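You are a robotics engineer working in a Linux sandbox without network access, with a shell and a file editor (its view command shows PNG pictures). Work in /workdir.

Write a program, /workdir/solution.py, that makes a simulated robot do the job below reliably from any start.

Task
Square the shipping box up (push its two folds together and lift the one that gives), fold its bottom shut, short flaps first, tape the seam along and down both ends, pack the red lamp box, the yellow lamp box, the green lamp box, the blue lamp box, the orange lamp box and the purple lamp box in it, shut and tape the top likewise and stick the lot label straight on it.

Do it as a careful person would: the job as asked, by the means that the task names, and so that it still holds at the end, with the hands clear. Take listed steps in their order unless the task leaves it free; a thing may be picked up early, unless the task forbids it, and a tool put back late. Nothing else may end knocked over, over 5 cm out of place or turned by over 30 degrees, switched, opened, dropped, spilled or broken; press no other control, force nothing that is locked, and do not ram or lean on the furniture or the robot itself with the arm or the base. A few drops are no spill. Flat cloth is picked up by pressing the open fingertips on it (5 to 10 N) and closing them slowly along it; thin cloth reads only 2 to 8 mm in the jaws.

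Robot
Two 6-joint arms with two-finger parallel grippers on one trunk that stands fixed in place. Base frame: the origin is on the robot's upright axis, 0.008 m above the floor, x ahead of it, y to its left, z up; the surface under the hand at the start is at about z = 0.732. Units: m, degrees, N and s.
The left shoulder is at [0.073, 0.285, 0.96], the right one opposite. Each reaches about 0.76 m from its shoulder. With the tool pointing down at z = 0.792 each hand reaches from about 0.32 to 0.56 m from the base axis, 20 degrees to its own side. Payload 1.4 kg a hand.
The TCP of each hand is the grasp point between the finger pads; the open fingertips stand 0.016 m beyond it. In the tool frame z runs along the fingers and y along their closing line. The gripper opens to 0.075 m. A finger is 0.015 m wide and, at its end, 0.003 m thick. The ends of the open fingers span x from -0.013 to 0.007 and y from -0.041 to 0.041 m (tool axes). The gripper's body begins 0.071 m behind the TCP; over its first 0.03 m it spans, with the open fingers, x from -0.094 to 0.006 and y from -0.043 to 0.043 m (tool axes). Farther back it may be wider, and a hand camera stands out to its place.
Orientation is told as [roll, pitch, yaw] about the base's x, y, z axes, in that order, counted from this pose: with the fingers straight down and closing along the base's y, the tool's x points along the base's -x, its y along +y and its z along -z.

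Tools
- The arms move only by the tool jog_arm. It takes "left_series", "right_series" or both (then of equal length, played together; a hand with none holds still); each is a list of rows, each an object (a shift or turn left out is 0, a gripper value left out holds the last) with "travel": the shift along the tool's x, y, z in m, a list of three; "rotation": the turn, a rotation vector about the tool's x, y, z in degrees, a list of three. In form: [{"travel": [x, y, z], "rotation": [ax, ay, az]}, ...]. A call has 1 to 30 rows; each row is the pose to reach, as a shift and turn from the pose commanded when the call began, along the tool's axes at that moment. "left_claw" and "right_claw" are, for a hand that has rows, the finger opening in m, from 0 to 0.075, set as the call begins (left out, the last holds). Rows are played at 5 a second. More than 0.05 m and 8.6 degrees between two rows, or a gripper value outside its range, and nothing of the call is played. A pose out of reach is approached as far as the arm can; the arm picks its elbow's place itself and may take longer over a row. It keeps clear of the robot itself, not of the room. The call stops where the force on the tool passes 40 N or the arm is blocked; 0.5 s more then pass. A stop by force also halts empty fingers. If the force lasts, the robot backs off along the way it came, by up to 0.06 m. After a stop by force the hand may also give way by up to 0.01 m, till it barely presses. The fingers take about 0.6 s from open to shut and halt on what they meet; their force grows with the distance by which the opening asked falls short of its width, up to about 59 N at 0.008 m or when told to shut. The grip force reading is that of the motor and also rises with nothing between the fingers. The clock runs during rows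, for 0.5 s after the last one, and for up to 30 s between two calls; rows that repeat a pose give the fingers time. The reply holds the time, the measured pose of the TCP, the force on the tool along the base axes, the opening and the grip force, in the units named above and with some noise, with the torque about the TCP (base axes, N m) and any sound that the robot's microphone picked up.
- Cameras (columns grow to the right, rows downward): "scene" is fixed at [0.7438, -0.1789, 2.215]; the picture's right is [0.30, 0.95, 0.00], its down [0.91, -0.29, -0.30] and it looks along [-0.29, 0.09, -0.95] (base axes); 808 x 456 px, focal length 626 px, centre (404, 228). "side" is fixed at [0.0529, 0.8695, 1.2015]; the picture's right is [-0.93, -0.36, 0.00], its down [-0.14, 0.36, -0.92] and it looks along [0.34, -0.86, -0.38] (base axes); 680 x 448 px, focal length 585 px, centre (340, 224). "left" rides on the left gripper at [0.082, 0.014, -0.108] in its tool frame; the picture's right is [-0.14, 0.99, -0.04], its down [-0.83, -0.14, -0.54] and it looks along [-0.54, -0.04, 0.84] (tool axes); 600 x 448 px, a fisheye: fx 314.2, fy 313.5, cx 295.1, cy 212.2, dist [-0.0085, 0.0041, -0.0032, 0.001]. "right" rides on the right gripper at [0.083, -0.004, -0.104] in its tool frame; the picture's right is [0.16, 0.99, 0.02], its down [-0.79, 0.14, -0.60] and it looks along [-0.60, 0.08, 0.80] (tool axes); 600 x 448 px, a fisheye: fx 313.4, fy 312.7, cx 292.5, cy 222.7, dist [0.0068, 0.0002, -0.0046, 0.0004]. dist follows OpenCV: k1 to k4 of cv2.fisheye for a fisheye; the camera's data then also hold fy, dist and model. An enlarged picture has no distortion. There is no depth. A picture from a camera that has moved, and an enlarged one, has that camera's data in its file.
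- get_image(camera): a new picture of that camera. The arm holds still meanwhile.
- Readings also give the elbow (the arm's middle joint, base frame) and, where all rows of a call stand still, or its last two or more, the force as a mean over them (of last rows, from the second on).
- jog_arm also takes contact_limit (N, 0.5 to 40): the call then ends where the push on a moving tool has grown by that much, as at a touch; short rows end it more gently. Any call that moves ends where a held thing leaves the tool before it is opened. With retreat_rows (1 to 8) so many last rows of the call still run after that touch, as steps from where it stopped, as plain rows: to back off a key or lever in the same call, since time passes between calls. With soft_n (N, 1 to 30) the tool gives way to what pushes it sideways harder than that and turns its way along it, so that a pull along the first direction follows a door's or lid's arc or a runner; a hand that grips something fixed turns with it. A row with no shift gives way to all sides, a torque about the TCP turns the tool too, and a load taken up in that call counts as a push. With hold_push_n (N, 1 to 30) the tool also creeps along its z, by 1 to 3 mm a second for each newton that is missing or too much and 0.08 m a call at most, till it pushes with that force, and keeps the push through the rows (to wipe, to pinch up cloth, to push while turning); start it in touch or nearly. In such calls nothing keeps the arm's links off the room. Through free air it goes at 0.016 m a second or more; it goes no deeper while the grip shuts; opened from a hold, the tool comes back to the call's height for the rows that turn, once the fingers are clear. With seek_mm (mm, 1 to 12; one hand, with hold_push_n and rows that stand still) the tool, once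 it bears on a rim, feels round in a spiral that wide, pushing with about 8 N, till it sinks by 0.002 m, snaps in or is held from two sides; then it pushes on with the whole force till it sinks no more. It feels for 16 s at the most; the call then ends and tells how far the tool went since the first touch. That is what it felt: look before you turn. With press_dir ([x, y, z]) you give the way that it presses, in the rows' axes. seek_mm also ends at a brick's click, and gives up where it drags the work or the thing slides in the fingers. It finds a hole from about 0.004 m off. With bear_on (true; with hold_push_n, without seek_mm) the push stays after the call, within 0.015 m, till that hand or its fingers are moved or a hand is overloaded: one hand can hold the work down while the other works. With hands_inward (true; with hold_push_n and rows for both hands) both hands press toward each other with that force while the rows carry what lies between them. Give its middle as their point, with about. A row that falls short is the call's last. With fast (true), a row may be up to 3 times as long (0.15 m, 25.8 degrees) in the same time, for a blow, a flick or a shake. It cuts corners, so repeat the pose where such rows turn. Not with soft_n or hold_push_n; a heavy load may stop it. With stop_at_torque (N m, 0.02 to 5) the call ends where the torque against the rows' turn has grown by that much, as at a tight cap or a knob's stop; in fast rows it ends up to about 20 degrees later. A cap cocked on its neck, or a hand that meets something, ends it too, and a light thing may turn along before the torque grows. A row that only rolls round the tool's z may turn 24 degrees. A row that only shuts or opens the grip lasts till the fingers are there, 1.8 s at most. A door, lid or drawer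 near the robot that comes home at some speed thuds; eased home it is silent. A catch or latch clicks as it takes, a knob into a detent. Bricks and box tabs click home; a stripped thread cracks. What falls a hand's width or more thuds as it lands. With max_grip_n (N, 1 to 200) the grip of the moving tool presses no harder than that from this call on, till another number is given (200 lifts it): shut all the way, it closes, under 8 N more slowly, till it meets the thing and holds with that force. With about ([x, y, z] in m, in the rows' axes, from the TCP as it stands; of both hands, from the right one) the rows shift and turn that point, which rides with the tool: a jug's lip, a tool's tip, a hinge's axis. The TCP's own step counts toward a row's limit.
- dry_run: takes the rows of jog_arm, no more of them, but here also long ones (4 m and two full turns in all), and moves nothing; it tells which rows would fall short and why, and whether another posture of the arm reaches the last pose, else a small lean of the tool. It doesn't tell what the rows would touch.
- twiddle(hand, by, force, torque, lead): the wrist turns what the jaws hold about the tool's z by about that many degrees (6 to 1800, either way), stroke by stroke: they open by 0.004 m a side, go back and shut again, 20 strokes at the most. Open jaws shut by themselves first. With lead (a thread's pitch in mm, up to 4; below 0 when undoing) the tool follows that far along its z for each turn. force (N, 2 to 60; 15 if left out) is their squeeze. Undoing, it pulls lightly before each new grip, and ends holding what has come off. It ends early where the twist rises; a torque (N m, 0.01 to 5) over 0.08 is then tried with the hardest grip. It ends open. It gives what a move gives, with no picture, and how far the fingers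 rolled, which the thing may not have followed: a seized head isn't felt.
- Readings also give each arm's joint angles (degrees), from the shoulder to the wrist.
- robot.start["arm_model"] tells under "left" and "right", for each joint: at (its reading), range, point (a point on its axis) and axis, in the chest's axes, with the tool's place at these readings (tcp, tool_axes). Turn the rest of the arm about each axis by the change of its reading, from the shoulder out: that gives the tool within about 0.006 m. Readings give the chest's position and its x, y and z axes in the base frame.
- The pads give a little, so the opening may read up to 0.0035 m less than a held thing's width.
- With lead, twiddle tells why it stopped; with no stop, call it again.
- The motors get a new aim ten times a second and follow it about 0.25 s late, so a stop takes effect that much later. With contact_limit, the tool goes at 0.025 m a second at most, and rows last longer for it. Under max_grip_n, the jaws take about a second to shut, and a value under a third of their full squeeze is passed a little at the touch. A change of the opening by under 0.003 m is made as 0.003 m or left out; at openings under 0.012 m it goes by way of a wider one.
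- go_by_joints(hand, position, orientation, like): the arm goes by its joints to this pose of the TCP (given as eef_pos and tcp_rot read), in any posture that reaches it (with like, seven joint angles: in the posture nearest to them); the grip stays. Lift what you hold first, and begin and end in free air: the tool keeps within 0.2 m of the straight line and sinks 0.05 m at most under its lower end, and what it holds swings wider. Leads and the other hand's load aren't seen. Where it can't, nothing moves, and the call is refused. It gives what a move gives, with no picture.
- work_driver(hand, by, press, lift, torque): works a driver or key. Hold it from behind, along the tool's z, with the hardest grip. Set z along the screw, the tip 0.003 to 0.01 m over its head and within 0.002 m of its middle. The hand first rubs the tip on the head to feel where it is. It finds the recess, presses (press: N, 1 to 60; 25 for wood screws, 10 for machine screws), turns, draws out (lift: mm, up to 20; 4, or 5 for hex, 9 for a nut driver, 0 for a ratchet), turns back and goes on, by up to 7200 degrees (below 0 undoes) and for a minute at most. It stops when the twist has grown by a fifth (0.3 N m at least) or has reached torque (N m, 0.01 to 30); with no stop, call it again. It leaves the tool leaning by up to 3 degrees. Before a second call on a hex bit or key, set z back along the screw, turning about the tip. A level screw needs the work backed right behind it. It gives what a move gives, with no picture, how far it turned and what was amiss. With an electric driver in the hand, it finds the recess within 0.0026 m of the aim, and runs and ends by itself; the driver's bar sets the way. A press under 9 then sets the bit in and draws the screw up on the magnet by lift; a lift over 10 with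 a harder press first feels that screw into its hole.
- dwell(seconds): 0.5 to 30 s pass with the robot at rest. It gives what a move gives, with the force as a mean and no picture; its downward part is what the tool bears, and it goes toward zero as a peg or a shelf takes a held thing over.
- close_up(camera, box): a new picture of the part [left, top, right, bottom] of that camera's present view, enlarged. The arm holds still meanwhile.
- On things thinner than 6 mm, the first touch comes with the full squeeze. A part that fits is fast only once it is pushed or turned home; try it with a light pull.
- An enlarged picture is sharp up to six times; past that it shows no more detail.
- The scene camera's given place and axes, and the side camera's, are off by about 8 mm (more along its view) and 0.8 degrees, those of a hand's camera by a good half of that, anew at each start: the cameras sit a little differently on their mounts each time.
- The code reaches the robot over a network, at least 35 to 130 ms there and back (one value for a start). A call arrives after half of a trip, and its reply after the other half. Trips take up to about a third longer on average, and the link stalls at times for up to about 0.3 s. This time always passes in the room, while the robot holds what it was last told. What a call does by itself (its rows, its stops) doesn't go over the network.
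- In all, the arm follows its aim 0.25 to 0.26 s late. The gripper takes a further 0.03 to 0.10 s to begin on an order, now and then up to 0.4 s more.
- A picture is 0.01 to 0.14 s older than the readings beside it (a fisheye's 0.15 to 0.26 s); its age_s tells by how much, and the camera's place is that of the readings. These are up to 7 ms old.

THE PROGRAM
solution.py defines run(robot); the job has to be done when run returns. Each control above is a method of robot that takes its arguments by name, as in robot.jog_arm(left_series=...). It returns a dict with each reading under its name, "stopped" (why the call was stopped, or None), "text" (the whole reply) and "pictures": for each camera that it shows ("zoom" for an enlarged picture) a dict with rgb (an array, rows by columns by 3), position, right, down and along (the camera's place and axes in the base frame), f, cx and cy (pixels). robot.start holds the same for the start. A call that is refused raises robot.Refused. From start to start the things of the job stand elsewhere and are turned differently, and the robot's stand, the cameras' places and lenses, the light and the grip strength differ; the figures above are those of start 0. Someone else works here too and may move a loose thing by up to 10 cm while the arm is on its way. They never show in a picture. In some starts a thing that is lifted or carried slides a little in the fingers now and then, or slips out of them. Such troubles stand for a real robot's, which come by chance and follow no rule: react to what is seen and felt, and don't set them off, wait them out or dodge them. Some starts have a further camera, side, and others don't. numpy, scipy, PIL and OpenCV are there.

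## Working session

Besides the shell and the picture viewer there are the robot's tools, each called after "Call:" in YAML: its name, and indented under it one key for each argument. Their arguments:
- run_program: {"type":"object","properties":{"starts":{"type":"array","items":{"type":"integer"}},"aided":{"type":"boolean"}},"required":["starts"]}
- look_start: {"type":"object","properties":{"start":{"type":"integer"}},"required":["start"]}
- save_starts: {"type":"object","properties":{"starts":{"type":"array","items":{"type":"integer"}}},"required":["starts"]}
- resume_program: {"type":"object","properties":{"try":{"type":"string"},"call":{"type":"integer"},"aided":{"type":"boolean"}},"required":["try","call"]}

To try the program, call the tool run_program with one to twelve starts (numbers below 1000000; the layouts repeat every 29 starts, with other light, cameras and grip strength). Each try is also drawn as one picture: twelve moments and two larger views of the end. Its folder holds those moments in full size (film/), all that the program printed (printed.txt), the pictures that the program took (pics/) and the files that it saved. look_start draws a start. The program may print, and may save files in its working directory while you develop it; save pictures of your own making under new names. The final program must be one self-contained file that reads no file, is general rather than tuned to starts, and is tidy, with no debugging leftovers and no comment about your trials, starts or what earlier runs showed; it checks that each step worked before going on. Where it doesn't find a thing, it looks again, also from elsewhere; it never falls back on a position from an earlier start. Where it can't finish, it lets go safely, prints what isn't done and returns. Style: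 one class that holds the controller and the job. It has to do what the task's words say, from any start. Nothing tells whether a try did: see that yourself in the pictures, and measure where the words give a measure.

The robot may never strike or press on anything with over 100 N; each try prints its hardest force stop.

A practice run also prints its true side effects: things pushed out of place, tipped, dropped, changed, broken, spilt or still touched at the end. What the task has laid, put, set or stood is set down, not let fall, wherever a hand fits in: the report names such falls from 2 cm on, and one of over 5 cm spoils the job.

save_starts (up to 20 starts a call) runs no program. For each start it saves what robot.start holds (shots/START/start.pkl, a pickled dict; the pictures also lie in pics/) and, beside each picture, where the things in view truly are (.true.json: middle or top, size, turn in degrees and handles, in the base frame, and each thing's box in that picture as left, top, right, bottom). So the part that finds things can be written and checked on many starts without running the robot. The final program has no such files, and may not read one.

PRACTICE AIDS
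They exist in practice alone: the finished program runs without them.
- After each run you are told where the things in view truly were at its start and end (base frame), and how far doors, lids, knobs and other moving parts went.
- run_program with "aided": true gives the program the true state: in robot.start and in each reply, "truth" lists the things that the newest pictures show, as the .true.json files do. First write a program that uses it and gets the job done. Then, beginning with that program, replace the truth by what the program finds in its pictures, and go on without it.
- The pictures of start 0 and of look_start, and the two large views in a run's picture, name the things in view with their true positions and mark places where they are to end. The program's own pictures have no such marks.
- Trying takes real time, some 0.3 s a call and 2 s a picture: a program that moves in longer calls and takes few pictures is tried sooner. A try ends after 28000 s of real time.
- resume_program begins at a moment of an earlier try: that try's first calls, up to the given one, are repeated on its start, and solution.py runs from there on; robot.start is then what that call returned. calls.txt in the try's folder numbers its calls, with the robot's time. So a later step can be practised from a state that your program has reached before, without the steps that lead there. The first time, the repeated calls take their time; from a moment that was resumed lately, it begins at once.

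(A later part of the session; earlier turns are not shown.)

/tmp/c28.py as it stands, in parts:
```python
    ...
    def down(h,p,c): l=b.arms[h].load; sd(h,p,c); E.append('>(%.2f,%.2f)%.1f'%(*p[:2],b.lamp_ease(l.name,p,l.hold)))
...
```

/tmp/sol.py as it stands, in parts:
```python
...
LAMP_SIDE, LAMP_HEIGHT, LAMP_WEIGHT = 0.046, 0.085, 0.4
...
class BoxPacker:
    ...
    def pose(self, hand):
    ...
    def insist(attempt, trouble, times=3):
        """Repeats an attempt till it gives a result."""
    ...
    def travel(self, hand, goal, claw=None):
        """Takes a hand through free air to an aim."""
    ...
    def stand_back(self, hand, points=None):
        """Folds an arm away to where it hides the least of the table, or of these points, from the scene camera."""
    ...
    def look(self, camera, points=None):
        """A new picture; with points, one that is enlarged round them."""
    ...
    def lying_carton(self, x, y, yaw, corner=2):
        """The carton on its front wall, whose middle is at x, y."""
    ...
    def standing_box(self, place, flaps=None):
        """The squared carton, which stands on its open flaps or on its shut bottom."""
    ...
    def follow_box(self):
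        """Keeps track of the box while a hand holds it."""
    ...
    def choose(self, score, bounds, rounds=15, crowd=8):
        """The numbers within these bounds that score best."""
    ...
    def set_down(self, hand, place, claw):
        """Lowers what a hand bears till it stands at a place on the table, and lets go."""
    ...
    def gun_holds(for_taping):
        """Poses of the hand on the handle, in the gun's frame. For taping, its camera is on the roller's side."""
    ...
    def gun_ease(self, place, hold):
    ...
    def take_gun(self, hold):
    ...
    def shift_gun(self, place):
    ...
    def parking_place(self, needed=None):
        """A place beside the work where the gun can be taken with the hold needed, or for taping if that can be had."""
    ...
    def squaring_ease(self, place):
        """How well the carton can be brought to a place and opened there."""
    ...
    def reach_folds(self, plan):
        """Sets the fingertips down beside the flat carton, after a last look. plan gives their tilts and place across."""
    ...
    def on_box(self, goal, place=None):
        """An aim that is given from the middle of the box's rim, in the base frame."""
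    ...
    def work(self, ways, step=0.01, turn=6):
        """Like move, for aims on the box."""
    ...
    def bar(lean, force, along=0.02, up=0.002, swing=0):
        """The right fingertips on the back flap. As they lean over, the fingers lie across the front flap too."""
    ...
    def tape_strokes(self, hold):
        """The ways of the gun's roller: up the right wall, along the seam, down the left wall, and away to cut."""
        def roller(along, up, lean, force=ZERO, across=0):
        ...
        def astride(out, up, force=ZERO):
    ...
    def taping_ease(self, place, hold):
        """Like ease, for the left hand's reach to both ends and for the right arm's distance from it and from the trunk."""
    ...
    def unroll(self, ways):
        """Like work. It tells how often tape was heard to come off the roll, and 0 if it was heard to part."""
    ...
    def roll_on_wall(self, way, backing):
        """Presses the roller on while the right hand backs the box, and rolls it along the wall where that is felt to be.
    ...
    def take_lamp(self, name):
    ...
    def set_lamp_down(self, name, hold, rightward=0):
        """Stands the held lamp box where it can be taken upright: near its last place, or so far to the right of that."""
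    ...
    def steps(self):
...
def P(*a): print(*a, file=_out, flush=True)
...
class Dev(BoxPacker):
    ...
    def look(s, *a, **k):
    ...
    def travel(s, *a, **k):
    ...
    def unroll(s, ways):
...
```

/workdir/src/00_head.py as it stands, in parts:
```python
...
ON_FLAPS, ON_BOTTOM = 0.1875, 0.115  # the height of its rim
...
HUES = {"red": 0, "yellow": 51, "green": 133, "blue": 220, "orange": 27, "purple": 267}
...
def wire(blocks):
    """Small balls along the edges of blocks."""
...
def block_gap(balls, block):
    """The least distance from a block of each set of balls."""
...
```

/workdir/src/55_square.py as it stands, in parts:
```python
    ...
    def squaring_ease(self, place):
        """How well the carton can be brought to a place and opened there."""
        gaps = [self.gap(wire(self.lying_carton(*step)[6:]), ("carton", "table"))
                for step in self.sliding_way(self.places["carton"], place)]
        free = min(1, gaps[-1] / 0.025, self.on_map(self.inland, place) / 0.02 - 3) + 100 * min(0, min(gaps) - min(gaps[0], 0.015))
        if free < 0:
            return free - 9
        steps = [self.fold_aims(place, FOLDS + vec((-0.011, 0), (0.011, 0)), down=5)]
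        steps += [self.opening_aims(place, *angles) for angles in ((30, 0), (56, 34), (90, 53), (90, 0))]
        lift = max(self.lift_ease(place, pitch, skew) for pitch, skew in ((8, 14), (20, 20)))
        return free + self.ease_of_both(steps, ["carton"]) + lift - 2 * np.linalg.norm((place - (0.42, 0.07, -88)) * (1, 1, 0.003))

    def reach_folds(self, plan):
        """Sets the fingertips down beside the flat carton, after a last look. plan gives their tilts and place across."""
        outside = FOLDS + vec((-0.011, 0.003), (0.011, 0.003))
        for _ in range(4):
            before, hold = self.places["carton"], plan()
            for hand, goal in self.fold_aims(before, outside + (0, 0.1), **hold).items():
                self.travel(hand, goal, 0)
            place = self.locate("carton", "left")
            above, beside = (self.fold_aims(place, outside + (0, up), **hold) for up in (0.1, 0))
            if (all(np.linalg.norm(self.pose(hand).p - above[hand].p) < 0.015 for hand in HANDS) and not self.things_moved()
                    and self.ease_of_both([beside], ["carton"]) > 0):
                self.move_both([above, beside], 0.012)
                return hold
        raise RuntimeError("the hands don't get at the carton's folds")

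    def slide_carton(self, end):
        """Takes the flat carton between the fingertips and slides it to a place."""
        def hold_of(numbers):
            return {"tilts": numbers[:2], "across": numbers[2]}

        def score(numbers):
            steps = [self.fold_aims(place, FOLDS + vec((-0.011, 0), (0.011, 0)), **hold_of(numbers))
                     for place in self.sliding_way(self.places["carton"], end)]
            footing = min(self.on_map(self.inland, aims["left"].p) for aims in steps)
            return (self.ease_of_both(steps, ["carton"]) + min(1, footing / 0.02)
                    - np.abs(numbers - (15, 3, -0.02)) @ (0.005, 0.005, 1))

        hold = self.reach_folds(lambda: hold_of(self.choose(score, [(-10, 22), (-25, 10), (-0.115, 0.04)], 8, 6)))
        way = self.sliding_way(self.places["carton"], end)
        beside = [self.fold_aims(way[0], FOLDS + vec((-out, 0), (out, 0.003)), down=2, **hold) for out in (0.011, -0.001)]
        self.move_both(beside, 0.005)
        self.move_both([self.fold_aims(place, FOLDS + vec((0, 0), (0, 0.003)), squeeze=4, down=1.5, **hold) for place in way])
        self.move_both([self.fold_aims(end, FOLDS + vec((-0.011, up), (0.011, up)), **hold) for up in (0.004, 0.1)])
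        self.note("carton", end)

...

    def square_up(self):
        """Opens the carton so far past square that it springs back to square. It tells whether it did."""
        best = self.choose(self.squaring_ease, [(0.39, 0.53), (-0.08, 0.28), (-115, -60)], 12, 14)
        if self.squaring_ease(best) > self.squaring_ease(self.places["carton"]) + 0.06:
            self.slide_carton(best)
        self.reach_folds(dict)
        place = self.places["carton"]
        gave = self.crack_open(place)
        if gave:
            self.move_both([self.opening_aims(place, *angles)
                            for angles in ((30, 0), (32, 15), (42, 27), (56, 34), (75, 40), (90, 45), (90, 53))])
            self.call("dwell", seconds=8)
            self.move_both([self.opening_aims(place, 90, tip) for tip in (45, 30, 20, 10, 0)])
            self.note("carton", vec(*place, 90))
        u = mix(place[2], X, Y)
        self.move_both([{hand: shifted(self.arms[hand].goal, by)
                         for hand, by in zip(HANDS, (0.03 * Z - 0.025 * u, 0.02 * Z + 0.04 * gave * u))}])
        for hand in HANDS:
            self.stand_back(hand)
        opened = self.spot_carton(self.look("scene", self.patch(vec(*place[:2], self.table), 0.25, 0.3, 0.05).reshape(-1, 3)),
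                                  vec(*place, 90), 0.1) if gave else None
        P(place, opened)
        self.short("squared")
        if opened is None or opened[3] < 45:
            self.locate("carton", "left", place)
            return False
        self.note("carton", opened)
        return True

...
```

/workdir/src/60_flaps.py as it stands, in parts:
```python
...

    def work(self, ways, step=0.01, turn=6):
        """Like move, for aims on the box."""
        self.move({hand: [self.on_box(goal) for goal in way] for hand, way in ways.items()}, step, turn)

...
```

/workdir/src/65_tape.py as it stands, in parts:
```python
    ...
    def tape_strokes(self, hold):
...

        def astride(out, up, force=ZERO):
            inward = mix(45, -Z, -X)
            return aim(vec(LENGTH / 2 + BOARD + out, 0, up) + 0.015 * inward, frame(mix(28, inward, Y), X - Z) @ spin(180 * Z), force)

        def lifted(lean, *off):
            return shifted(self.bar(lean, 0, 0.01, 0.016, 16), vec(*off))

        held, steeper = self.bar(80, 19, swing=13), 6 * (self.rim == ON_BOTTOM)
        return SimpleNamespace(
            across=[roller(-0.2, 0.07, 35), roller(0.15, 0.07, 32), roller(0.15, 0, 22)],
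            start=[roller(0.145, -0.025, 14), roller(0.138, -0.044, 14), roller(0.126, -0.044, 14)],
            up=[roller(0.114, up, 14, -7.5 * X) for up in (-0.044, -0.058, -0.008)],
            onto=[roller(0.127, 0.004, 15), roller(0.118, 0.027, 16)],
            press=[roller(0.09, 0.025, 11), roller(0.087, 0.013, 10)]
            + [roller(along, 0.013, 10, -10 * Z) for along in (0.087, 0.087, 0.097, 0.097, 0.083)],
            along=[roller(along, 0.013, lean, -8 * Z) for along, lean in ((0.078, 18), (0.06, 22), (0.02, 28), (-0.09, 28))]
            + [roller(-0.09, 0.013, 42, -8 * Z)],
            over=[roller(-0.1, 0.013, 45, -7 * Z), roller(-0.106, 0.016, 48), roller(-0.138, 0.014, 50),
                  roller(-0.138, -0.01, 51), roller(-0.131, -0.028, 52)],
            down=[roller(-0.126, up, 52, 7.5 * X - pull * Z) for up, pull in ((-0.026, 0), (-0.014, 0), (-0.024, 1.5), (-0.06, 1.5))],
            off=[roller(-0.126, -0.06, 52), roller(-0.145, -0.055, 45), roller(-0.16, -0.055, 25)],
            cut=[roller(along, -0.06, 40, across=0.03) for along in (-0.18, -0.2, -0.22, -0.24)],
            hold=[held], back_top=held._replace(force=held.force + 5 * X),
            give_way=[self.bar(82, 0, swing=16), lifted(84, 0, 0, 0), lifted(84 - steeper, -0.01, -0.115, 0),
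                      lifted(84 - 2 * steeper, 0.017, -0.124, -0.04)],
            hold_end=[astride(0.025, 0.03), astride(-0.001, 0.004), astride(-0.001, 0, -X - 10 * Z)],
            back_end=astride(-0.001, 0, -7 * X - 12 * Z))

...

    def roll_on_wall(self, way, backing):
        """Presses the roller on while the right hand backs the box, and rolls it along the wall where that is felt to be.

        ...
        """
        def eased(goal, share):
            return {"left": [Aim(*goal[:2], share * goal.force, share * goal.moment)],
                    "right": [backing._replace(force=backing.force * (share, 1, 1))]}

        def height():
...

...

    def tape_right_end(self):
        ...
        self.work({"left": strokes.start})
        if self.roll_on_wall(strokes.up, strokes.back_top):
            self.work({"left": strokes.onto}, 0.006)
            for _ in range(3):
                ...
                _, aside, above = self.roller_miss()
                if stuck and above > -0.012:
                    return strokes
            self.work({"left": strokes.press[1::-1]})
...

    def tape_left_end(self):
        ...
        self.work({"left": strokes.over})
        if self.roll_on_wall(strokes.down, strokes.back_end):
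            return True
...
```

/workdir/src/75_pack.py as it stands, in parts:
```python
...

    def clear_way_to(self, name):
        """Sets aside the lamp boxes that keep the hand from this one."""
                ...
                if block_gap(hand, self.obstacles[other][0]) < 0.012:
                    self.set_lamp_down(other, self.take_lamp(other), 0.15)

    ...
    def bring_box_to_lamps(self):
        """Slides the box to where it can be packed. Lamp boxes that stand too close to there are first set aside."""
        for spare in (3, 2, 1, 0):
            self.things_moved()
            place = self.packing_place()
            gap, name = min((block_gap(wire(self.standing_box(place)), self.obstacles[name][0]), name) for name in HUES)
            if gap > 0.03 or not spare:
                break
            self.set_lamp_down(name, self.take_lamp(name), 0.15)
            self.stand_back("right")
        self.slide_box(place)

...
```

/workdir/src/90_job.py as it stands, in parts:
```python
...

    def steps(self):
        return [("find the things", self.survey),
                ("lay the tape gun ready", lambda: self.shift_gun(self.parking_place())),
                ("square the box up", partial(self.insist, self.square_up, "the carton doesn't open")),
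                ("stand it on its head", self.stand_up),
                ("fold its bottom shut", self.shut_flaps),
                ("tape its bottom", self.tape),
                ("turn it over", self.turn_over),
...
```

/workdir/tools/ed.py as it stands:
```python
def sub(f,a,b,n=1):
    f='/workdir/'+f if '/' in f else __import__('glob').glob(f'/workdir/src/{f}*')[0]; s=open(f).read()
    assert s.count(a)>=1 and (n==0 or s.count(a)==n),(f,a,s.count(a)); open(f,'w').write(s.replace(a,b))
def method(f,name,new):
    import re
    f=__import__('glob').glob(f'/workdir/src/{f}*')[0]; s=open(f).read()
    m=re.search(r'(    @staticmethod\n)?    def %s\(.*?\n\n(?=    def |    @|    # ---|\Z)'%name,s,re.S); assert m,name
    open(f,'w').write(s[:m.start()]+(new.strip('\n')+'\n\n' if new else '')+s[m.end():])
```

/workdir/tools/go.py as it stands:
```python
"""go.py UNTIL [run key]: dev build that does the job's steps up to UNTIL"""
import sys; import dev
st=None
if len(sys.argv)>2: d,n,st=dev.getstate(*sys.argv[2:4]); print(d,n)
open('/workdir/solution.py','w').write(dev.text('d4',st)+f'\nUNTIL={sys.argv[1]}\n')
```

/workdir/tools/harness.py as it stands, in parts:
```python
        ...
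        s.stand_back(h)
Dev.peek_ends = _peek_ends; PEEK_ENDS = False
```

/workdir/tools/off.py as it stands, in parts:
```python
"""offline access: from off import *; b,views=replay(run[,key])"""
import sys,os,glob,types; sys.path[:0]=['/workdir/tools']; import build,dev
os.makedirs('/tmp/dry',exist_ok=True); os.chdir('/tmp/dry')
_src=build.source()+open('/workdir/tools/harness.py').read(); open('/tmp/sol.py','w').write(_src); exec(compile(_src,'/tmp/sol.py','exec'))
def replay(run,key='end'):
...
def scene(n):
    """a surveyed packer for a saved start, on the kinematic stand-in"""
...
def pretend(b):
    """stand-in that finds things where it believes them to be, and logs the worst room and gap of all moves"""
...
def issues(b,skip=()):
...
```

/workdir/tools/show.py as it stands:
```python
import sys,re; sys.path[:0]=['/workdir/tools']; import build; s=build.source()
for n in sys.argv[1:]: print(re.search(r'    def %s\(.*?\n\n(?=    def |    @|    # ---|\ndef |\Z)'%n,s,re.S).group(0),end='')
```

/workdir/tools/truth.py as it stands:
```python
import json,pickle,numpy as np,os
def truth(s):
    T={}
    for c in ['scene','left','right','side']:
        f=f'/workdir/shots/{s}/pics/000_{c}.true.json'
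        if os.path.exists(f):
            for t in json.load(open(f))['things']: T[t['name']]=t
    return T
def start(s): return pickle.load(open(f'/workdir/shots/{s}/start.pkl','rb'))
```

```bash
cd /workdir && cat > /tmp/e2.py <<'EOF'
import sys; sys.path.insert(0,'/workdir/tools')
from ed import *
sub('65','''        held, steeper = self.bar(80, 19, swing=13), 6 * (self.rim == ON_BOTTOM)
''','''        steeper, end = (6, -0.05) if self.rim == ON_BOTTOM else (0, -0.058)  # the top's tape ends where the bottom's does
''')
sub('65','for up in (-0.044, -0.058, -0.008)]','for up in (-0.044, end - 0.003, -0.008)]')
sub('65','(-0.024, 1.5), (-0.06, 1.5))]','(-0.024, 1.5), (end, 1.5))]')
sub('65','off=[roller(-0.126, -0.06, 52), roller(-0.145, -0.055, 45)','off=[roller(-0.126, end, 52), roller(-0.145, -0.053, 45)')
sub('65','hold=[held], back_top=held._replace(force=held.force + 5 * X),','hold=[self.bar(80, 19, swing=13)],')
sub('65','''astride(-0.001, 0, -X - 10 * Z)],
            back_end=astride(-0.001, 0, -7 * X - 12 * Z))''','''astride(-0.001, 0, -2 * X - 12 * Z)])''')
sub('65','def roll_on_wall(self, way, backing):','def roll_on_wall(self, way, holding):')
sub('65','''"right": [backing._replace(force=backing.force * (share, 1, 1))]}''','''"right": [holding._replace(force=holding.force - 0.67 * share * goal.force * X)]}''')
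sub('65','''        if self.roll_on_wall(strokes.up, strokes.back_top):
''','''        if self.roll_on_wall(strokes.up, strokes.hold[-1]):
            cuts = self.heard.count("snap")
''')
sub('65','''                if stuck and above > -0.012:
''','''                if stuck and above > -0.012 and self.heard.count("snap") == cuts:
''')
sub('65','strokes.down, strokes.back_end','strokes.down, strokes.hold_end[-1]')
method('65','tape','''    def cut_tape(self, strokes):
        """Draws the gun off the left wall till its blade is heard to part the tape."""
        cuts = self.heard.count("snap")
        self.work({"left": strokes.off})
        for goal in strokes.cut:
            if self.heard.count("snap") == cuts:
                self.work({"left": [goal]})
        return self.heard.count("snap") > cuts

    def lay_strip(self):
        """Tapes the seam and both ends while the right hand holds the box. It tells whether the strip went on in one piece."""
        def ease(hold):
            return 3 * self.taping_ease(self.places["box"], hold) + max(0, self.gun_ease(self.places["gun"], hold))

        self.stand_back("left")
        self.follow_box()
        hold = max(self.gun_holds(True), key=ease)
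        P("   taping ease", self.taping_ease(self.places["box"], hold), hold.R[2, 2])
        if self.gun_ease(self.places["gun"], hold) < 0.5:
            self.shift_gun(self.parking_place(hold))
        strokes = self.tape_strokes(hold)
        if np.linalg.norm(self.pose("right").p - self.on_box(strokes.hold[0]).p) > 0.06:
            self.travel("right", self.on_box(strokes.give_way[1]), 0.02)
        self.work({"right": strokes.hold})
        self.follow_box()
        self.take_gun(hold)
        self.travel("left", self.on_box(strokes.across[0]))
        self.work({"left": strokes.across}, 0.03)
        strokes = self.insist(self.tape_right_end, "the tape doesn't stick on the right end", 4)
        cuts = self.heard.count("snap")
        self.work({"right": strokes.give_way}, 0.015)
        stuck = self.unroll({"left": strokes.along}) > 3
        self.follow_box()
        self.travel("right", self.on_box(strokes.hold_end[0]), 0.035)
        self.work({"right": strokes.hold_end})
        self.insist(self.tape_left_end, "the tape doesn't stick on the left end")
        whole = self.heard[:-2].count("snap") == cuts
        cut = self.cut_tape(strokes)
        self.work({"right": strokes.hold_end[::-1]}, claws={"right": 0.04})
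        self.stand_back("right")
        self.set_down("left", self.places["gun"], 0.05)
        self.peek_ends()
        return stuck and whole and cut
''')
sub('60','''    def work(self, ways, step=0.01, turn=6):''','''    def work(self, ways, step=0.01, turn=6, claws=None):''')
sub('60','''for hand, way in ways.items()}, step, turn)''','''for hand, way in ways.items()}, step, turn, claws)''')
sub('55','''                return hold
        raise RuntimeError("the hands don't get at the carton's folds")
''','''                return hold
        return None
''')
sub('55','''after a last look. plan gives their tilts and place across."""''','''after a last look.

        plan gives their hold: their tilts and their place across. This returns that hold, or None where they can't get down.
        """''')
sub('55','''(-0.115, 0.04)], 8, 6)))
''','''(-0.115, 0.04)], 8, 6)))
        if hold is None:
            return
''')
sub('55','''    def square_up(self):''','''    def squaring_place(self):
        """Where the carton can best be opened. Lamp boxes that leave no good place are first set aside."""
        for spare in (2, 1, 0):
            best = self.choose(self.squaring_ease, [(0.39, 0.53), (-0.08, 0.28), (-115, -60)], 12, 14)
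            P("   squaring place", best, self.squaring_ease(best))
            if self.squaring_ease(best) > 2.45 or not spare:
                return best
            self.set_aside(self.nearest_lamp(self.lying_carton(*SQUARING))[1])

    def square_up(self):''')
sub('55','''        best = self.choose(self.squaring_ease, [(0.39, 0.53), (-0.08, 0.28), (-115, -60)], 12, 14)
        if self.squaring_ease(best) > self''','''        best = self.squaring_place()
        if self.squaring_ease(best) > self''')
sub('55','''        self.reach_folds(dict)
''','''        if self.reach_folds(dict) is None or self.squaring_ease(self.places["carton"]) < 1:
            return False
''')
sub('55','(place - (0.42, 0.07, -88))','(place - SQUARING)')
sub('75','''    def clear_way_to(self, name):''','''    def nearest_lamp(self, blocks):
        """The gap between these blocks and the nearest lamp box, and its name."""
        return min((block_gap(wire(blocks), self.obstacles[name][0]), name) for name in HUES)

    def set_aside(self, name):
        self.set_lamp_down(name, self.take_lamp(name), 0.15)
        self.stand_back("right")

    def clear_way_to(self, name):''')
sub('75','''                    self.set_lamp_down(other, self.take_lamp(other), 0.15)''','''                    self.set_aside(other)''')
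sub('75','''            gap, name = min((block_gap(wire(self.standing_box(place)), self.obstacles[name][0]), name) for name in HUES)
''','''            gap, name = self.nearest_lamp(self.standing_box(place))
''')
sub('75','''            self.set_lamp_down(name, self.take_lamp(name), 0.15)
            self.stand_back("right")
        self.slide_box''','''            self.set_aside(name)
        self.slide_box''')
sub('90','''"the carton doesn't open")),''','''"the carton doesn't open", 4)),''')
sub('90','''    def steps(self):
''','''    def steps(self):
        tape = partial(self.insist, self.lay_strip, "the tape doesn't go on in one piece")
''')
sub('90','self.tape)','tape)',2)
EOF
./py /tmp/e2.py; sed -n 1,62p src/00_head.py
```

```text
"""Erects, packs, tapes and labels a shipping box with two soft arms.

Units are m, degrees and N. A hand's pose is that of the point between its fingertips.
The box's axes are u (along the seam, to the robot's right), a (across it, away from
the robot) and up.
"""
import itertools
from collections import namedtuple
from contextlib import suppress
from functools import partial
from types import SimpleNamespace

import cv2
import numpy as np
from scipy.optimize import differential_evolution, least_squares
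from scipy.spatial.distance import cdist
from scipy.spatial.transform import Rotation

Aim = namedtuple("Aim", "p R force moment")
Block = namedtuple("Block", "centre R half")
Flap = namedtuple("Flap", "crease outward along slope skew")

X, Y, Z = np.eye(3)
ZERO = np.zeros(3)
HANDS = ("left", "right")
OTHER = {"left": "right", "right": "left"}
SIDE = {"left": 1, "right": -1}

# The robot.
JOINTS = [0, 1, 3, 4, 5, 6]
STIFFNESS = np.array([80, 80, 80, 10, 10, 10])  # N m per radian
SAG = np.array([[0, 0.26, 0, 0, 0, 0], [0, 0.15, 0.15, 0, 0, 0], [0, 0.04, 0.04, 0.4, 0, 0]])  # under each level link
DOWN = np.diag([-1.0, 1.0, -1.0])
TIP = 0.016
OPEN = 0.075
FINGER_TAPER = 13
BENT_ELBOW = 24
MAP_CORNER, MAP_CELL = np.array([0, -1]), 0.005

# The things.
LENGTH, WIDTH, HEIGHT, FLAP, BOARD = 0.22, 0.15, 0.111, 0.075, 0.004
ON_FLAPS, ON_BOTTOM = 0.1875, 0.115  # the height of its rim
FOLDS = np.array([[-LENGTH / 2 - 0.001, 0], [LENGTH / 2 + WIDTH + 0.002, 0]])
LAMP_SIDE, LAMP_HEIGHT, LAMP_WEIGHT = 0.046, 0.085, 0.4
HUES = {"red": 0, "yellow": 51, "green": 133, "blue": 220, "orange": 27, "purple": 267}
SLOTS = [(along, across) for across in (0.046, -0.018) for along in (-0.068, 0.068, 0)]
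LABEL, FEEDER = np.array([0.06, 0.09, 0]), np.array([0.12, 0.118, 0.075])
PAPER = np.array([1.08, 1.14, 1.3])  # its colour against that of the card
GUN_HALF, GUN_WEIGHT, GUN_CENTRE = 0.029, 4.7, np.array([0.05, 0.01, 0])
HANDLE = Block(np.array([-0.064, 0, 0]), np.eye(3), np.array([0.064, 0.011, 0.016]))
HUB, ROLLER = np.array([0.059, 0.029, 0]), np.array([0.166, -0.037, 0])


def vec(*values):
    return np.array(values, float)


def unit(v):
    return v / np.linalg.norm(v, axis=-1, keepdims=True)


def mix(angle, first, second):
```

```bash
cd /workdir && cat > /tmp/e3.py <<'EOF'
import sys; sys.path.insert(0,'/workdir/tools')
from ed import *
sub('00','''LAMP_SIDE, LAMP_HEIGHT''','''SQUARING = np.array([0.42, 0.07, -88])  # where the two hands have the most room on the flat carton
LAMP_SIDE, LAMP_HEIGHT''')
sub('tools/harness.py','PEEK_ENDS = False','PEEK_ENDS = True')
EOF
./py /tmp/e3.py
cat > /tmp/c32.py <<'EOF'
import sys; sys.path.insert(0,'/workdir/tools')
from off import *
for n in map(int,sys.argv[1:]):
    b=pretend(scene(n)); b.crack_open=lambda p:1; b.spot_carton=lambda v,g,r:g; b.home=b.places['gun']; b.shift_gun(b.parking_place()); b.W=.046; b.log=[]
    sa=b.set_aside; E=[]
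    def f(k): p=b.places[k]; sa(k); E.append((k,p[:2].round(2),b.places[k][:2].round(2)))
    b.set_aside=f
    print(n,b.square_up(),b.places['carton'],round(b.squaring_ease(b.places['carton'][:3]) if 0 else 0,2),E,issues(b,[(w,k) for w in ('take','set_down','release') for k in HUES]),flush=True)
EOF
export OMP_NUM_THREADS=1; (./py /tmp/c32.py 23 10 2>&1 | grep -v Deprec | tail -5) & ./py /tmp/c32.py 20 4 2>&1 | grep -v Deprec| tail -5; wait; cd tools; ../py go.py 19
```

```text
23 True [  0.4621   0.2108 -62.3977  90.    ] 0 [] reach_folds/r/room:-2 square_up/l/table:0 square_up/r/room:-4
10 True [  0.3976   0.1013 -88.7158  90.    ] 0 [('yellow', array([ 0.43, -0.21]), array([ 0.44, -0.49]))] square_up/l/table:0
20 True [  0.4109   0.2055 -68.768   90.    ] 0 [('blue', array([ 0.35, -0.2 ]), array([ 0.33, -0.31])), ('yellow', array([ 0.58, -0.15]), array([ 0.49, -0.32]))] square_up/l/table:-1
4 True [  0.4765   0.0845 -76.3774  90.    ] 0 [('orange', array([ 0.44, -0.18]), array([ 0.51, -0.41])), ('yellow', array([ 0.55, -0.22]), array([ 0.47, -0.48]))] square_up/l/table:0
```

```bash
cd /workdir && ./py tools/show.py standing_box lying_carton block_gap wire | head -70; cat > /tmp/e3.py <<'EOF'
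import sys; sys.path.insert(0,'/workdir/tools')
from ed import *
sub('55','for spare in (2, 1, 0):','for spare in (3, 2, 1, 0):')
sub('55','> 2.45 or','> 2.55 or')
sub('55','self.set_aside(self.nearest_lamp(self.lying_carton(*SQUARING))[1])','self.set_aside(min(HUES, key=lambda name: np.linalg.norm(self.places[name][:2] - SQUARING[:2])))')
method('75','nearest_lamp','')
sub('75','''            gap, name = self.nearest_lamp(self.standing_box(place))
''','''            gap, name = min((block_gap(wire(self.obstacles[name]), self.standing_box(place)[0]), name) for name in HUES)
''')
EOF
./py /tmp/e3.py; grep -n "def block_gap" -A22 src/00_head.py
```

```text
    def standing_box(self, place, flaps=None):
        """The squared carton, which stands on its open flaps or on its shut bottom."""
        centre = vec(*place[:2], self.table + self.rim - HEIGHT / 2)
        return self.carton(centre, spin(place[2] * Z), place[3], self.flaps if flaps is None else flaps, [90 * (self.rim == ON_BOTTOM)] * 4)

    def lying_carton(self, x, y, yaw, corner=2):
        """The carton on its front wall, whose middle is at x, y."""
        u = mix(yaw, X, Y)
        centre = vec(x, y, self.table + BOARD) + WIDTH / 2 * mix(corner, u, Z)
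        return self.carton(centre, np.stack([u, Z, np.cross(u, Z)], 1), corner)

135:def block_gap(balls, block):
136-    """The least distance from a block of each set of balls."""
137-    over = np.abs(block.R.T @ balls.reshape(-1, 4).T[:3] - (block.centre @ block.R)[:, None]) - block.half[:, None]
138-    distances = np.linalg.norm(np.maximum(over, 0), axis=0) + np.minimum(over.max(0), 0)
139-    return (distances.reshape(balls.shape[:-1]) - balls[..., 3]).min(-1)
140-
141-
142-def ball_gap(balls, others):
143-    """The least distance from the other balls of each set of balls."""
144-    distances = cdist(others[:, :3], balls.reshape(-1, 4)[:, :3])
145-    distances -= others[:, 3:]
146-    return (distances.min(0).reshape(balls.shape[:-1]) - balls[..., 3]).min(-1)
147-
148-
149-class BoxPacker:
150-    """The controller and the job."""
151-
152-    def __init__(self, robot):
153-        self.robot = robot
154-        self.reply = robot.start
155-        self.random = np.random.default_rng(0)
156-        self.arms = {hand: self.read_arm(hand) for hand in HANDS}
157-        for hand, arm in self.arms.items():Traceback (most recent call last):
  File "/workdir/tools/show.py", line 2, in <module>
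    for n in sys.argv[1:]: print(re.search(r'    def %s\(.*?\n\n(?=    def |    @|    # ---|\ndef |\Z)'%n,s,re.S).group(0),end='')
                                 ^^^^^^^^^^^^^^^^^^^^^^^^^^^^^^^^^^^^^^^^^^^^^^^^^^^^^^^^^^^^^^^^^^^^^^^^^^^^^^^^^^^^^^
AttributeError: 'NoneType' object has no attribute 'group'
```

```bash
cd /workdir && cat > /tmp/e3.py <<'EOF'
import sys; sys.path.insert(0,'/workdir/tools')
from ed import *
sub('75','block_gap(wire(self.obstacles[name]), self.standing_box(place)[0])','block_gap(wire(self.standing_box(place)), self.obstacles[name][0])')
EOF
./py /tmp/e3.py; export OMP_NUM_THREADS=1; (./py /tmp/c32.py 23 26 2>&1 | grep -v Deprec | tail -5) & ./py /tmp/c32.py 20 21 2>&1 | grep -v Deprec| tail -5; wait; cd tools; ../py go.py 19
```

```text
23 True [  0.4308   0.1693 -73.7723  90.    ] 0 [('yellow', array([ 0.42, -0.12]), array([ 0.51, -0.26]))] square_up/l/table:0
26 True [  0.4349   0.0993 -80.3039  90.    ] 0 [('green', array([ 0.33, -0.14]), array([ 0.44, -0.37])), ('blue', array([ 0.54, -0.14]), array([ 0.53, -0.4 ]))] square_up/l/table:0
20 True [  0.4292   0.1429 -75.6344  90.    ] 0 [('red', array([ 0.34, -0.12]), array([ 0.34, -0.28])), ('green', array([ 0.42, -0.14]), array([ 0.42, -0.29])), ('yellow', array([ 0.58, -0.15]), array([ 0.55, -0.34]))] square_up/l/table:0
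21 True [  0.4277   0.1786 -74.2047  90.    ] 0 [('yellow', array([ 0.37, -0.14]), array([ 0.39, -0.32]))] square_up/l/table:0
```

Call:
run_program:
  starts: [22,23,4,3,8,10,12,17,20,26,0,14]
  aided: true

```text
start 22: the program ran to its end; ended at 1159 s after 583 calls; force stops 0; side effects: none; picture: runs/120_start22/film.png
truly, at the start (base frame, m): red lamp box middle [0.641, -0.19, 0.778], turned 123.0 degrees; shipping box inside top [0.467, 0.16, 0.813], turned -70.0 degrees; yellow lamp box middle [0.604, -0.34, 0.778], turned -70.0 degrees; green lamp box middle [0.609, -0.123, 0.778], turned 75.0 degrees; blue lamp box middle [0.534, -0.281, 0.778], turned 120.0 degrees; orange lamp box middle [0.437, -0.16, 0.778], turned 161.0 degrees; purple lamp box middle [0.429, -0.283, 0.778], turned 83.0 degrees; lot label middle [0.41, 0.549, 0.809], turned -83.0 degrees; shipping box left bottom flap middle [0.417, 0.18, 0.742], turned to 0.0 degrees (shut 90.0, open 0.0); shipping box front bottom flap middle [0.426, 0.145, 0.736], turned to 0.0 degrees (shut 90.0, open 0.0); shipping box back bottom flap middle [0.476, 0.004, 0.745], turned to 0.0 degrees (shut 90.0, open 0.0); shipping box left wall middle [0.502, 0.21, 0.742], turned to 2.0 degrees (shut 90.0, open 0.0); shipping box right bottom flap middle [0.492, -0.027, 0.739], turned to -0.0 degrees (shut 90.0, open 0.0); shipping box back wall middle [0.565, 0.036, 0.745], turned to 178.0 degrees (shut 90.0, open 0.0); shipping box left top flap middle [0.587, 0.241, 0.742], turned to 0.0 degrees (shut 90.0, open 0.0); shipping box front top flap middle [0.602, 0.209, 0.736], turned to 0.0 degrees (shut 90.0, open 0.0)
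truly, at the end (base frame, m): shipping box middle [0.531, 0.088, 0.792], turned -69.0 degrees; red lamp box middle [0.477, 0.136, 0.785], turned 19.0 degrees; shipping box inside top [0.459, 0.061, 0.742], turned -69.0 degrees; yellow lamp box middle [0.527, 0.01, 0.785], turned 110.0 degrees; green lamp box middle [0.505, 0.074, 0.781], turned 112.0 degrees; blue lamp box middle [0.42, 0.117, 0.785], turned 109.0 degrees; orange lamp box middle [0.468, -0.007, 0.785], turned 19.0 degrees; purple lamp box middle [0.443, 0.057, 0.781], turned 111.0 degrees; lot label middle [0.496, 0.074, 0.849], turned -159.0 degrees; shipping box right top flap middle [0.485, -0.01, 0.843], turned to 89.9 degrees (shut 90.0, open 0.0); shipping box back top flap middle [0.424, 0.044, 0.847], turned to 90.2 degrees (shut 90.0, open 0.0); shipping box back wall middle [0.388, 0.031, 0.792], turned to 91.1 degrees (shut 90.0, open 0.0); shipping box left top flap middle [0.434, 0.129, 0.843], turned to 89.9 degrees (shut 90.0, open 0.0); shipping box right wall middle [0.499, -0.045, 0.792], turned to 88.9 degrees (shut 90.0, open 0.0); shipping box left wall middle [0.419, 0.164, 0.792], turned to 88.9 degrees (shut 90.0, open 0.0); label feeder middle [0.447, 0.554, 0.772], turned -83.0 degrees
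truly, parts that move: shipping box left bottom flap turns from 90 (shut) to 0 (open) degrees: 0 at the start, 0 to 106 on the way, 89.7 at the end; shipping box front bottom flap turns from 90 (shut) to 0 (open) degrees: 0 at the start, -4.6 to 90.3 on the way, 90 at the end; shipping box back bottom flap turns from 90 (shut) to 0 (open) degrees: 0 at the start, -5.8 to 90.3 on the way, 90 at the end; shipping box left wall turns from 90 (shut) to 0 (open) degrees: 2 at the start, 2 to 135 on the way, 88.9 at the end; shipping box right bottom flap turns from 90 (shut) to 0 (open) degrees: -0 at the start, -0 to 107.9 on the way, 89.7 at the end; shipping box back wall turns from 90 (shut) to 0 (open) degrees: 178 at the start, 45 to 178 on the way, 91.1 at the end; shipping box left top flap turns from 90 (shut) to 0 (open) degrees: 0 at the start, 0 to 97 on the way, 89.9 at the end; shipping box front top flap turns from 90 (shut) to 0 (open) degrees: 0 at the start, -0.5 to 90.3 on the way, 90.2 at the end

start 23: the program ran to its end; ended at 627 s after 287 calls; force stops 0; side effects: none; picture: runs/120_start23/film.png
truly, at the start (base frame, m): shipping box middle [0.568, 0.148, 0.751], turned -121.0 degrees; red lamp box middle [0.73, -0.129, 0.792], turned -106.0 degrees; shipping box inside top [0.525, 0.174, 0.828], turned -121.0 degrees; yellow lamp box middle [0.415, -0.121, 0.792], turned -74.0 degrees; green lamp box middle [0.561, -0.339, 0.792], turned -98.0 degrees; blue lamp box middle [0.601, -0.173, 0.792], turned 29.0 degrees; orange lamp box middle [0.47, -0.193, 0.792], turned -64.0 degrees; purple lamp box middle [0.419, -0.292, 0.792], turned 19.0 degrees; lot label middle [0.531, 0.581, 0.824], turned -98.0 degrees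; shipping box back bottom flap middle [0.41, 0.069, 0.76], turned to 0.0 degrees (shut 90.0, open 0.0); shipping box right bottom flap middle [0.395, 0.037, 0.754], turned to -0.0 degrees (shut 90.0, open 0.0); shipping box front bottom flap middle [0.487, 0.197, 0.751], turned to 0.0 degrees (shut 90.0, open 0.0); shipping box back wall middle [0.49, 0.02, 0.76], turned to 178.0 degrees (shut 90.0, open 0.0); shipping box right wall middle [0.471, -0.01, 0.754], turned to 2.0 degrees (shut 90.0, open 0.0); shipping box left bottom flap middle [0.509, 0.225, 0.758], turned to 0.0 degrees (shut 90.0, open 0.0); shipping box left wall middle [0.586, 0.178, 0.758], turned to 2.0 degrees (shut 90.0, open 0.0)
truly, at the end (base frame, m): shipping box middle [0.465, 0.218, 0.751], turned -67.0 degrees; red lamp box middle [0.73, -0.129, 0.792], turned -106.0 degrees; shipping box inside top [0.419, 0.198, 0.828], turned -67.0 degrees; yellow lamp box middle [0.415, -0.121, 0.792], turned -74.0 degrees; green lamp box middle [0.561, -0.339, 0.792], turned -98.0 degrees; blue lamp box middle [0.601, -0.173, 0.792], turned 29.0 degrees; orange lamp box middle [0.47, -0.193, 0.792], turned -64.0 degrees; purple lamp box middle [0.419, -0.292, 0.792], turned 19.0 degrees; lot label middle [0.531, 0.581, 0.824], turned -98.0 degrees; shipping box right wall middle [0.536, 0.053, 0.783], turned to 24.6 degrees (shut 90.0, open 0.0); shipping box right top flap middle [0.618, 0.089, 0.782], turned to -0.2 degrees (shut 90.0, open 0.0); shipping box back wall middle [0.519, 0.092, 0.817], turned to 155.4 degrees (shut 90.0, open 0.0); shipping box right bottom flap middle [0.453, 0.018, 0.782], turned to -0.2 degrees (shut 90.0, open 0.0); shipping box back top flap middle [0.605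, 0.13, 0.818], turned to -0.9 degrees (shut 90.0, open 0.0); shipping box back bottom flap middle [0.432, 0.055, 0.817], turned to 0.1 degrees (shut 90.0, open 0.0); shipping box left wall middle [0.448, 0.257, 0.786], turned to 24.6 degrees (shut 90.0, open 0.0)
truly, parts that move: shipping box back bottom flap turns from 90 (shut) to 0 (open) degrees: 0 at the start, -0.1 to 0.1 on the way, 0.1 at the end; shipping box right bottom flap turns from 90 (shut) to 0 (open) degrees: -0 at the start, -0.2 to -0 on the way, -0.2 at the end; shipping box front bottom flap turns from 90 (shut) to 0 (open) degrees: 0 at the start, 0 to 0.6 on the way, 0.5 at the end; shipping box back wall turns from 90 (shut) to 0 (open) degrees: 178 at the start, 106.8 to 178 on the way, 155.4 at the end; shipping box right wall turns from 90 (shut) to 0 (open) degrees: 2 at the start, 2 to 24.6 on the way, 24.6 at the end; shipping box left bottom flap turns from 90 (shut) to 0 (open) degrees: 0 at the start, -0.1 to 0 on the way, -0.1 at the end; shipping box left wall turns from 90 (shut) to 0 (open) degrees: 2 at the start, 2 to 73.2 on the way, 24.6 at the end; shipping box left top flap turns from 90 (shut) to 0 (open) degrees: 0 at the start, 0 to 1.2 on the way, 0.7 at the end

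start 4: the program ran to its end; ended at 1188 s after 597 calls; force stops 0; side effects: none; picture: runs/120_start4/film.png
truly, at the start (base frame, m): red lamp box middle [0.634, -0.303, 0.788], turned 45.0 degrees; shipping box inside top [0.464, 0.133, 0.824], turned -106.0 degrees; yellow lamp box middle [0.554, -0.217, 0.788], turned 139.0 degrees; green lamp box middle [0.428, -0.367, 0.788], turned 16.0 degrees; blue lamp box middle [0.517, -0.28, 0.788], turned -49.0 degrees; orange lamp box middle [0.439, -0.18, 0.788], turned 75.0 degrees; purple lamp box middle [0.609, -0.391, 0.788], turned -122.0 degrees; lot label middle [0.504, 0.481, 0.821], turned -62.0 degrees; shipping box back bottom flap middle [0.38, 0.001, 0.757], turned to 0.0 degrees (shut 90.0, open 0.0); shipping box right bottom flap middle [0.374, -0.034, 0.75], turned to -0.0 degrees (shut 90.0, open 0.0); shipping box front bottom flap middle [0.421, 0.145, 0.747], turned to 0.0 degrees (shut 90.0, open 0.0); shipping box back wall middle [0.47, -0.025, 0.757], turned to 178.0 degrees (shut 90.0, open 0.0); shipping box left bottom flap middle [0.434, 0.178, 0.754], turned to 0.0 degrees (shut 90.0, open 0.0); shipping box right wall middle [0.46, -0.059, 0.75], turned to 2.0 degrees (shut 90.0, open 0.0); shipping box left wall middle [0.521, 0.153, 0.754], turned to 2.0 degrees (shut 90.0, open 0.0); shipping box back top flap middle [0.56, -0.051, 0.757], turned to 0.0 degrees (shut 90.0, open 0.0)
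truly, at the end (base frame, m): shipping box middle [0.508, 0.088, 0.803], turned -68.0 degrees; red lamp box middle [0.456, 0.134, 0.795], turned -70.0 degrees; shipping box inside top [0.437, 0.059, 0.754], turned -68.0 degrees; yellow lamp box middle [0.507, 0.013, 0.795], turned 110.0 degrees; green lamp box middle [0.484, 0.078, 0.791], turned -158.0 degrees; blue lamp box middle [0.395, 0.117, 0.795], turned -71.0 degrees; orange lamp box middle [0.45, -0.008, 0.795], turned -69.0 degrees; purple lamp box middle [0.42, 0.054, 0.791], turned -69.0 degrees; lot label middle [0.477, 0.072, 0.861], turned -158.0 degrees; shipping box left top flap middle [0.411, 0.127, 0.855], turned to 89.8 degrees (shut 90.0, open 0.0); shipping box left wall middle [0.396, 0.162, 0.803], turned to 89.0 degrees (shut 90.0, open 0.0)
truly, parts that move: shipping box back bottom flap turns from 90 (shut) to 0 (open) degrees: 0 at the start, -6 to 90.3 on the way, 90 at the end; shipping box right bottom flap turns from 90 (shut) to 0 (open) degrees: -0 at the start, -0 to 107.9 on the way, 89.7 at the end; shipping box front bottom flap turns from 90 (shut) to 0 (open) degrees: 0 at the start, -4.6 to 90.3 on the way, 90 at the end; shipping box back wall turns from 90 (shut) to 0 (open) degrees: 178 at the start, 45 to 178 on the way, 91 at the end; shipping box left bottom flap turns from 90 (shut) to 0 (open) degrees: 0 at the start, 0 to 113.8 on the way, 89.7 at the end; shipping box right wall turns from 90 (shut) to 0 (open) degrees: 2 at the start, 2 to 135 on the way, 89 at the end; shipping box left wall turns from 90 (shut) to 0 (open) degrees: 2 at the start, 2 to 135 on the way, 89 at the end; shipping box back top flap turns from 90 (shut) to 0 (open) degrees: 0 at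 the start, -17.2 to 90.3 on the way, 90.1 at the end

start 3: the program ran to its end; ended at 1033 s after 530 calls; force stops 0; side effects: none; picture: runs/120_start3/film.png
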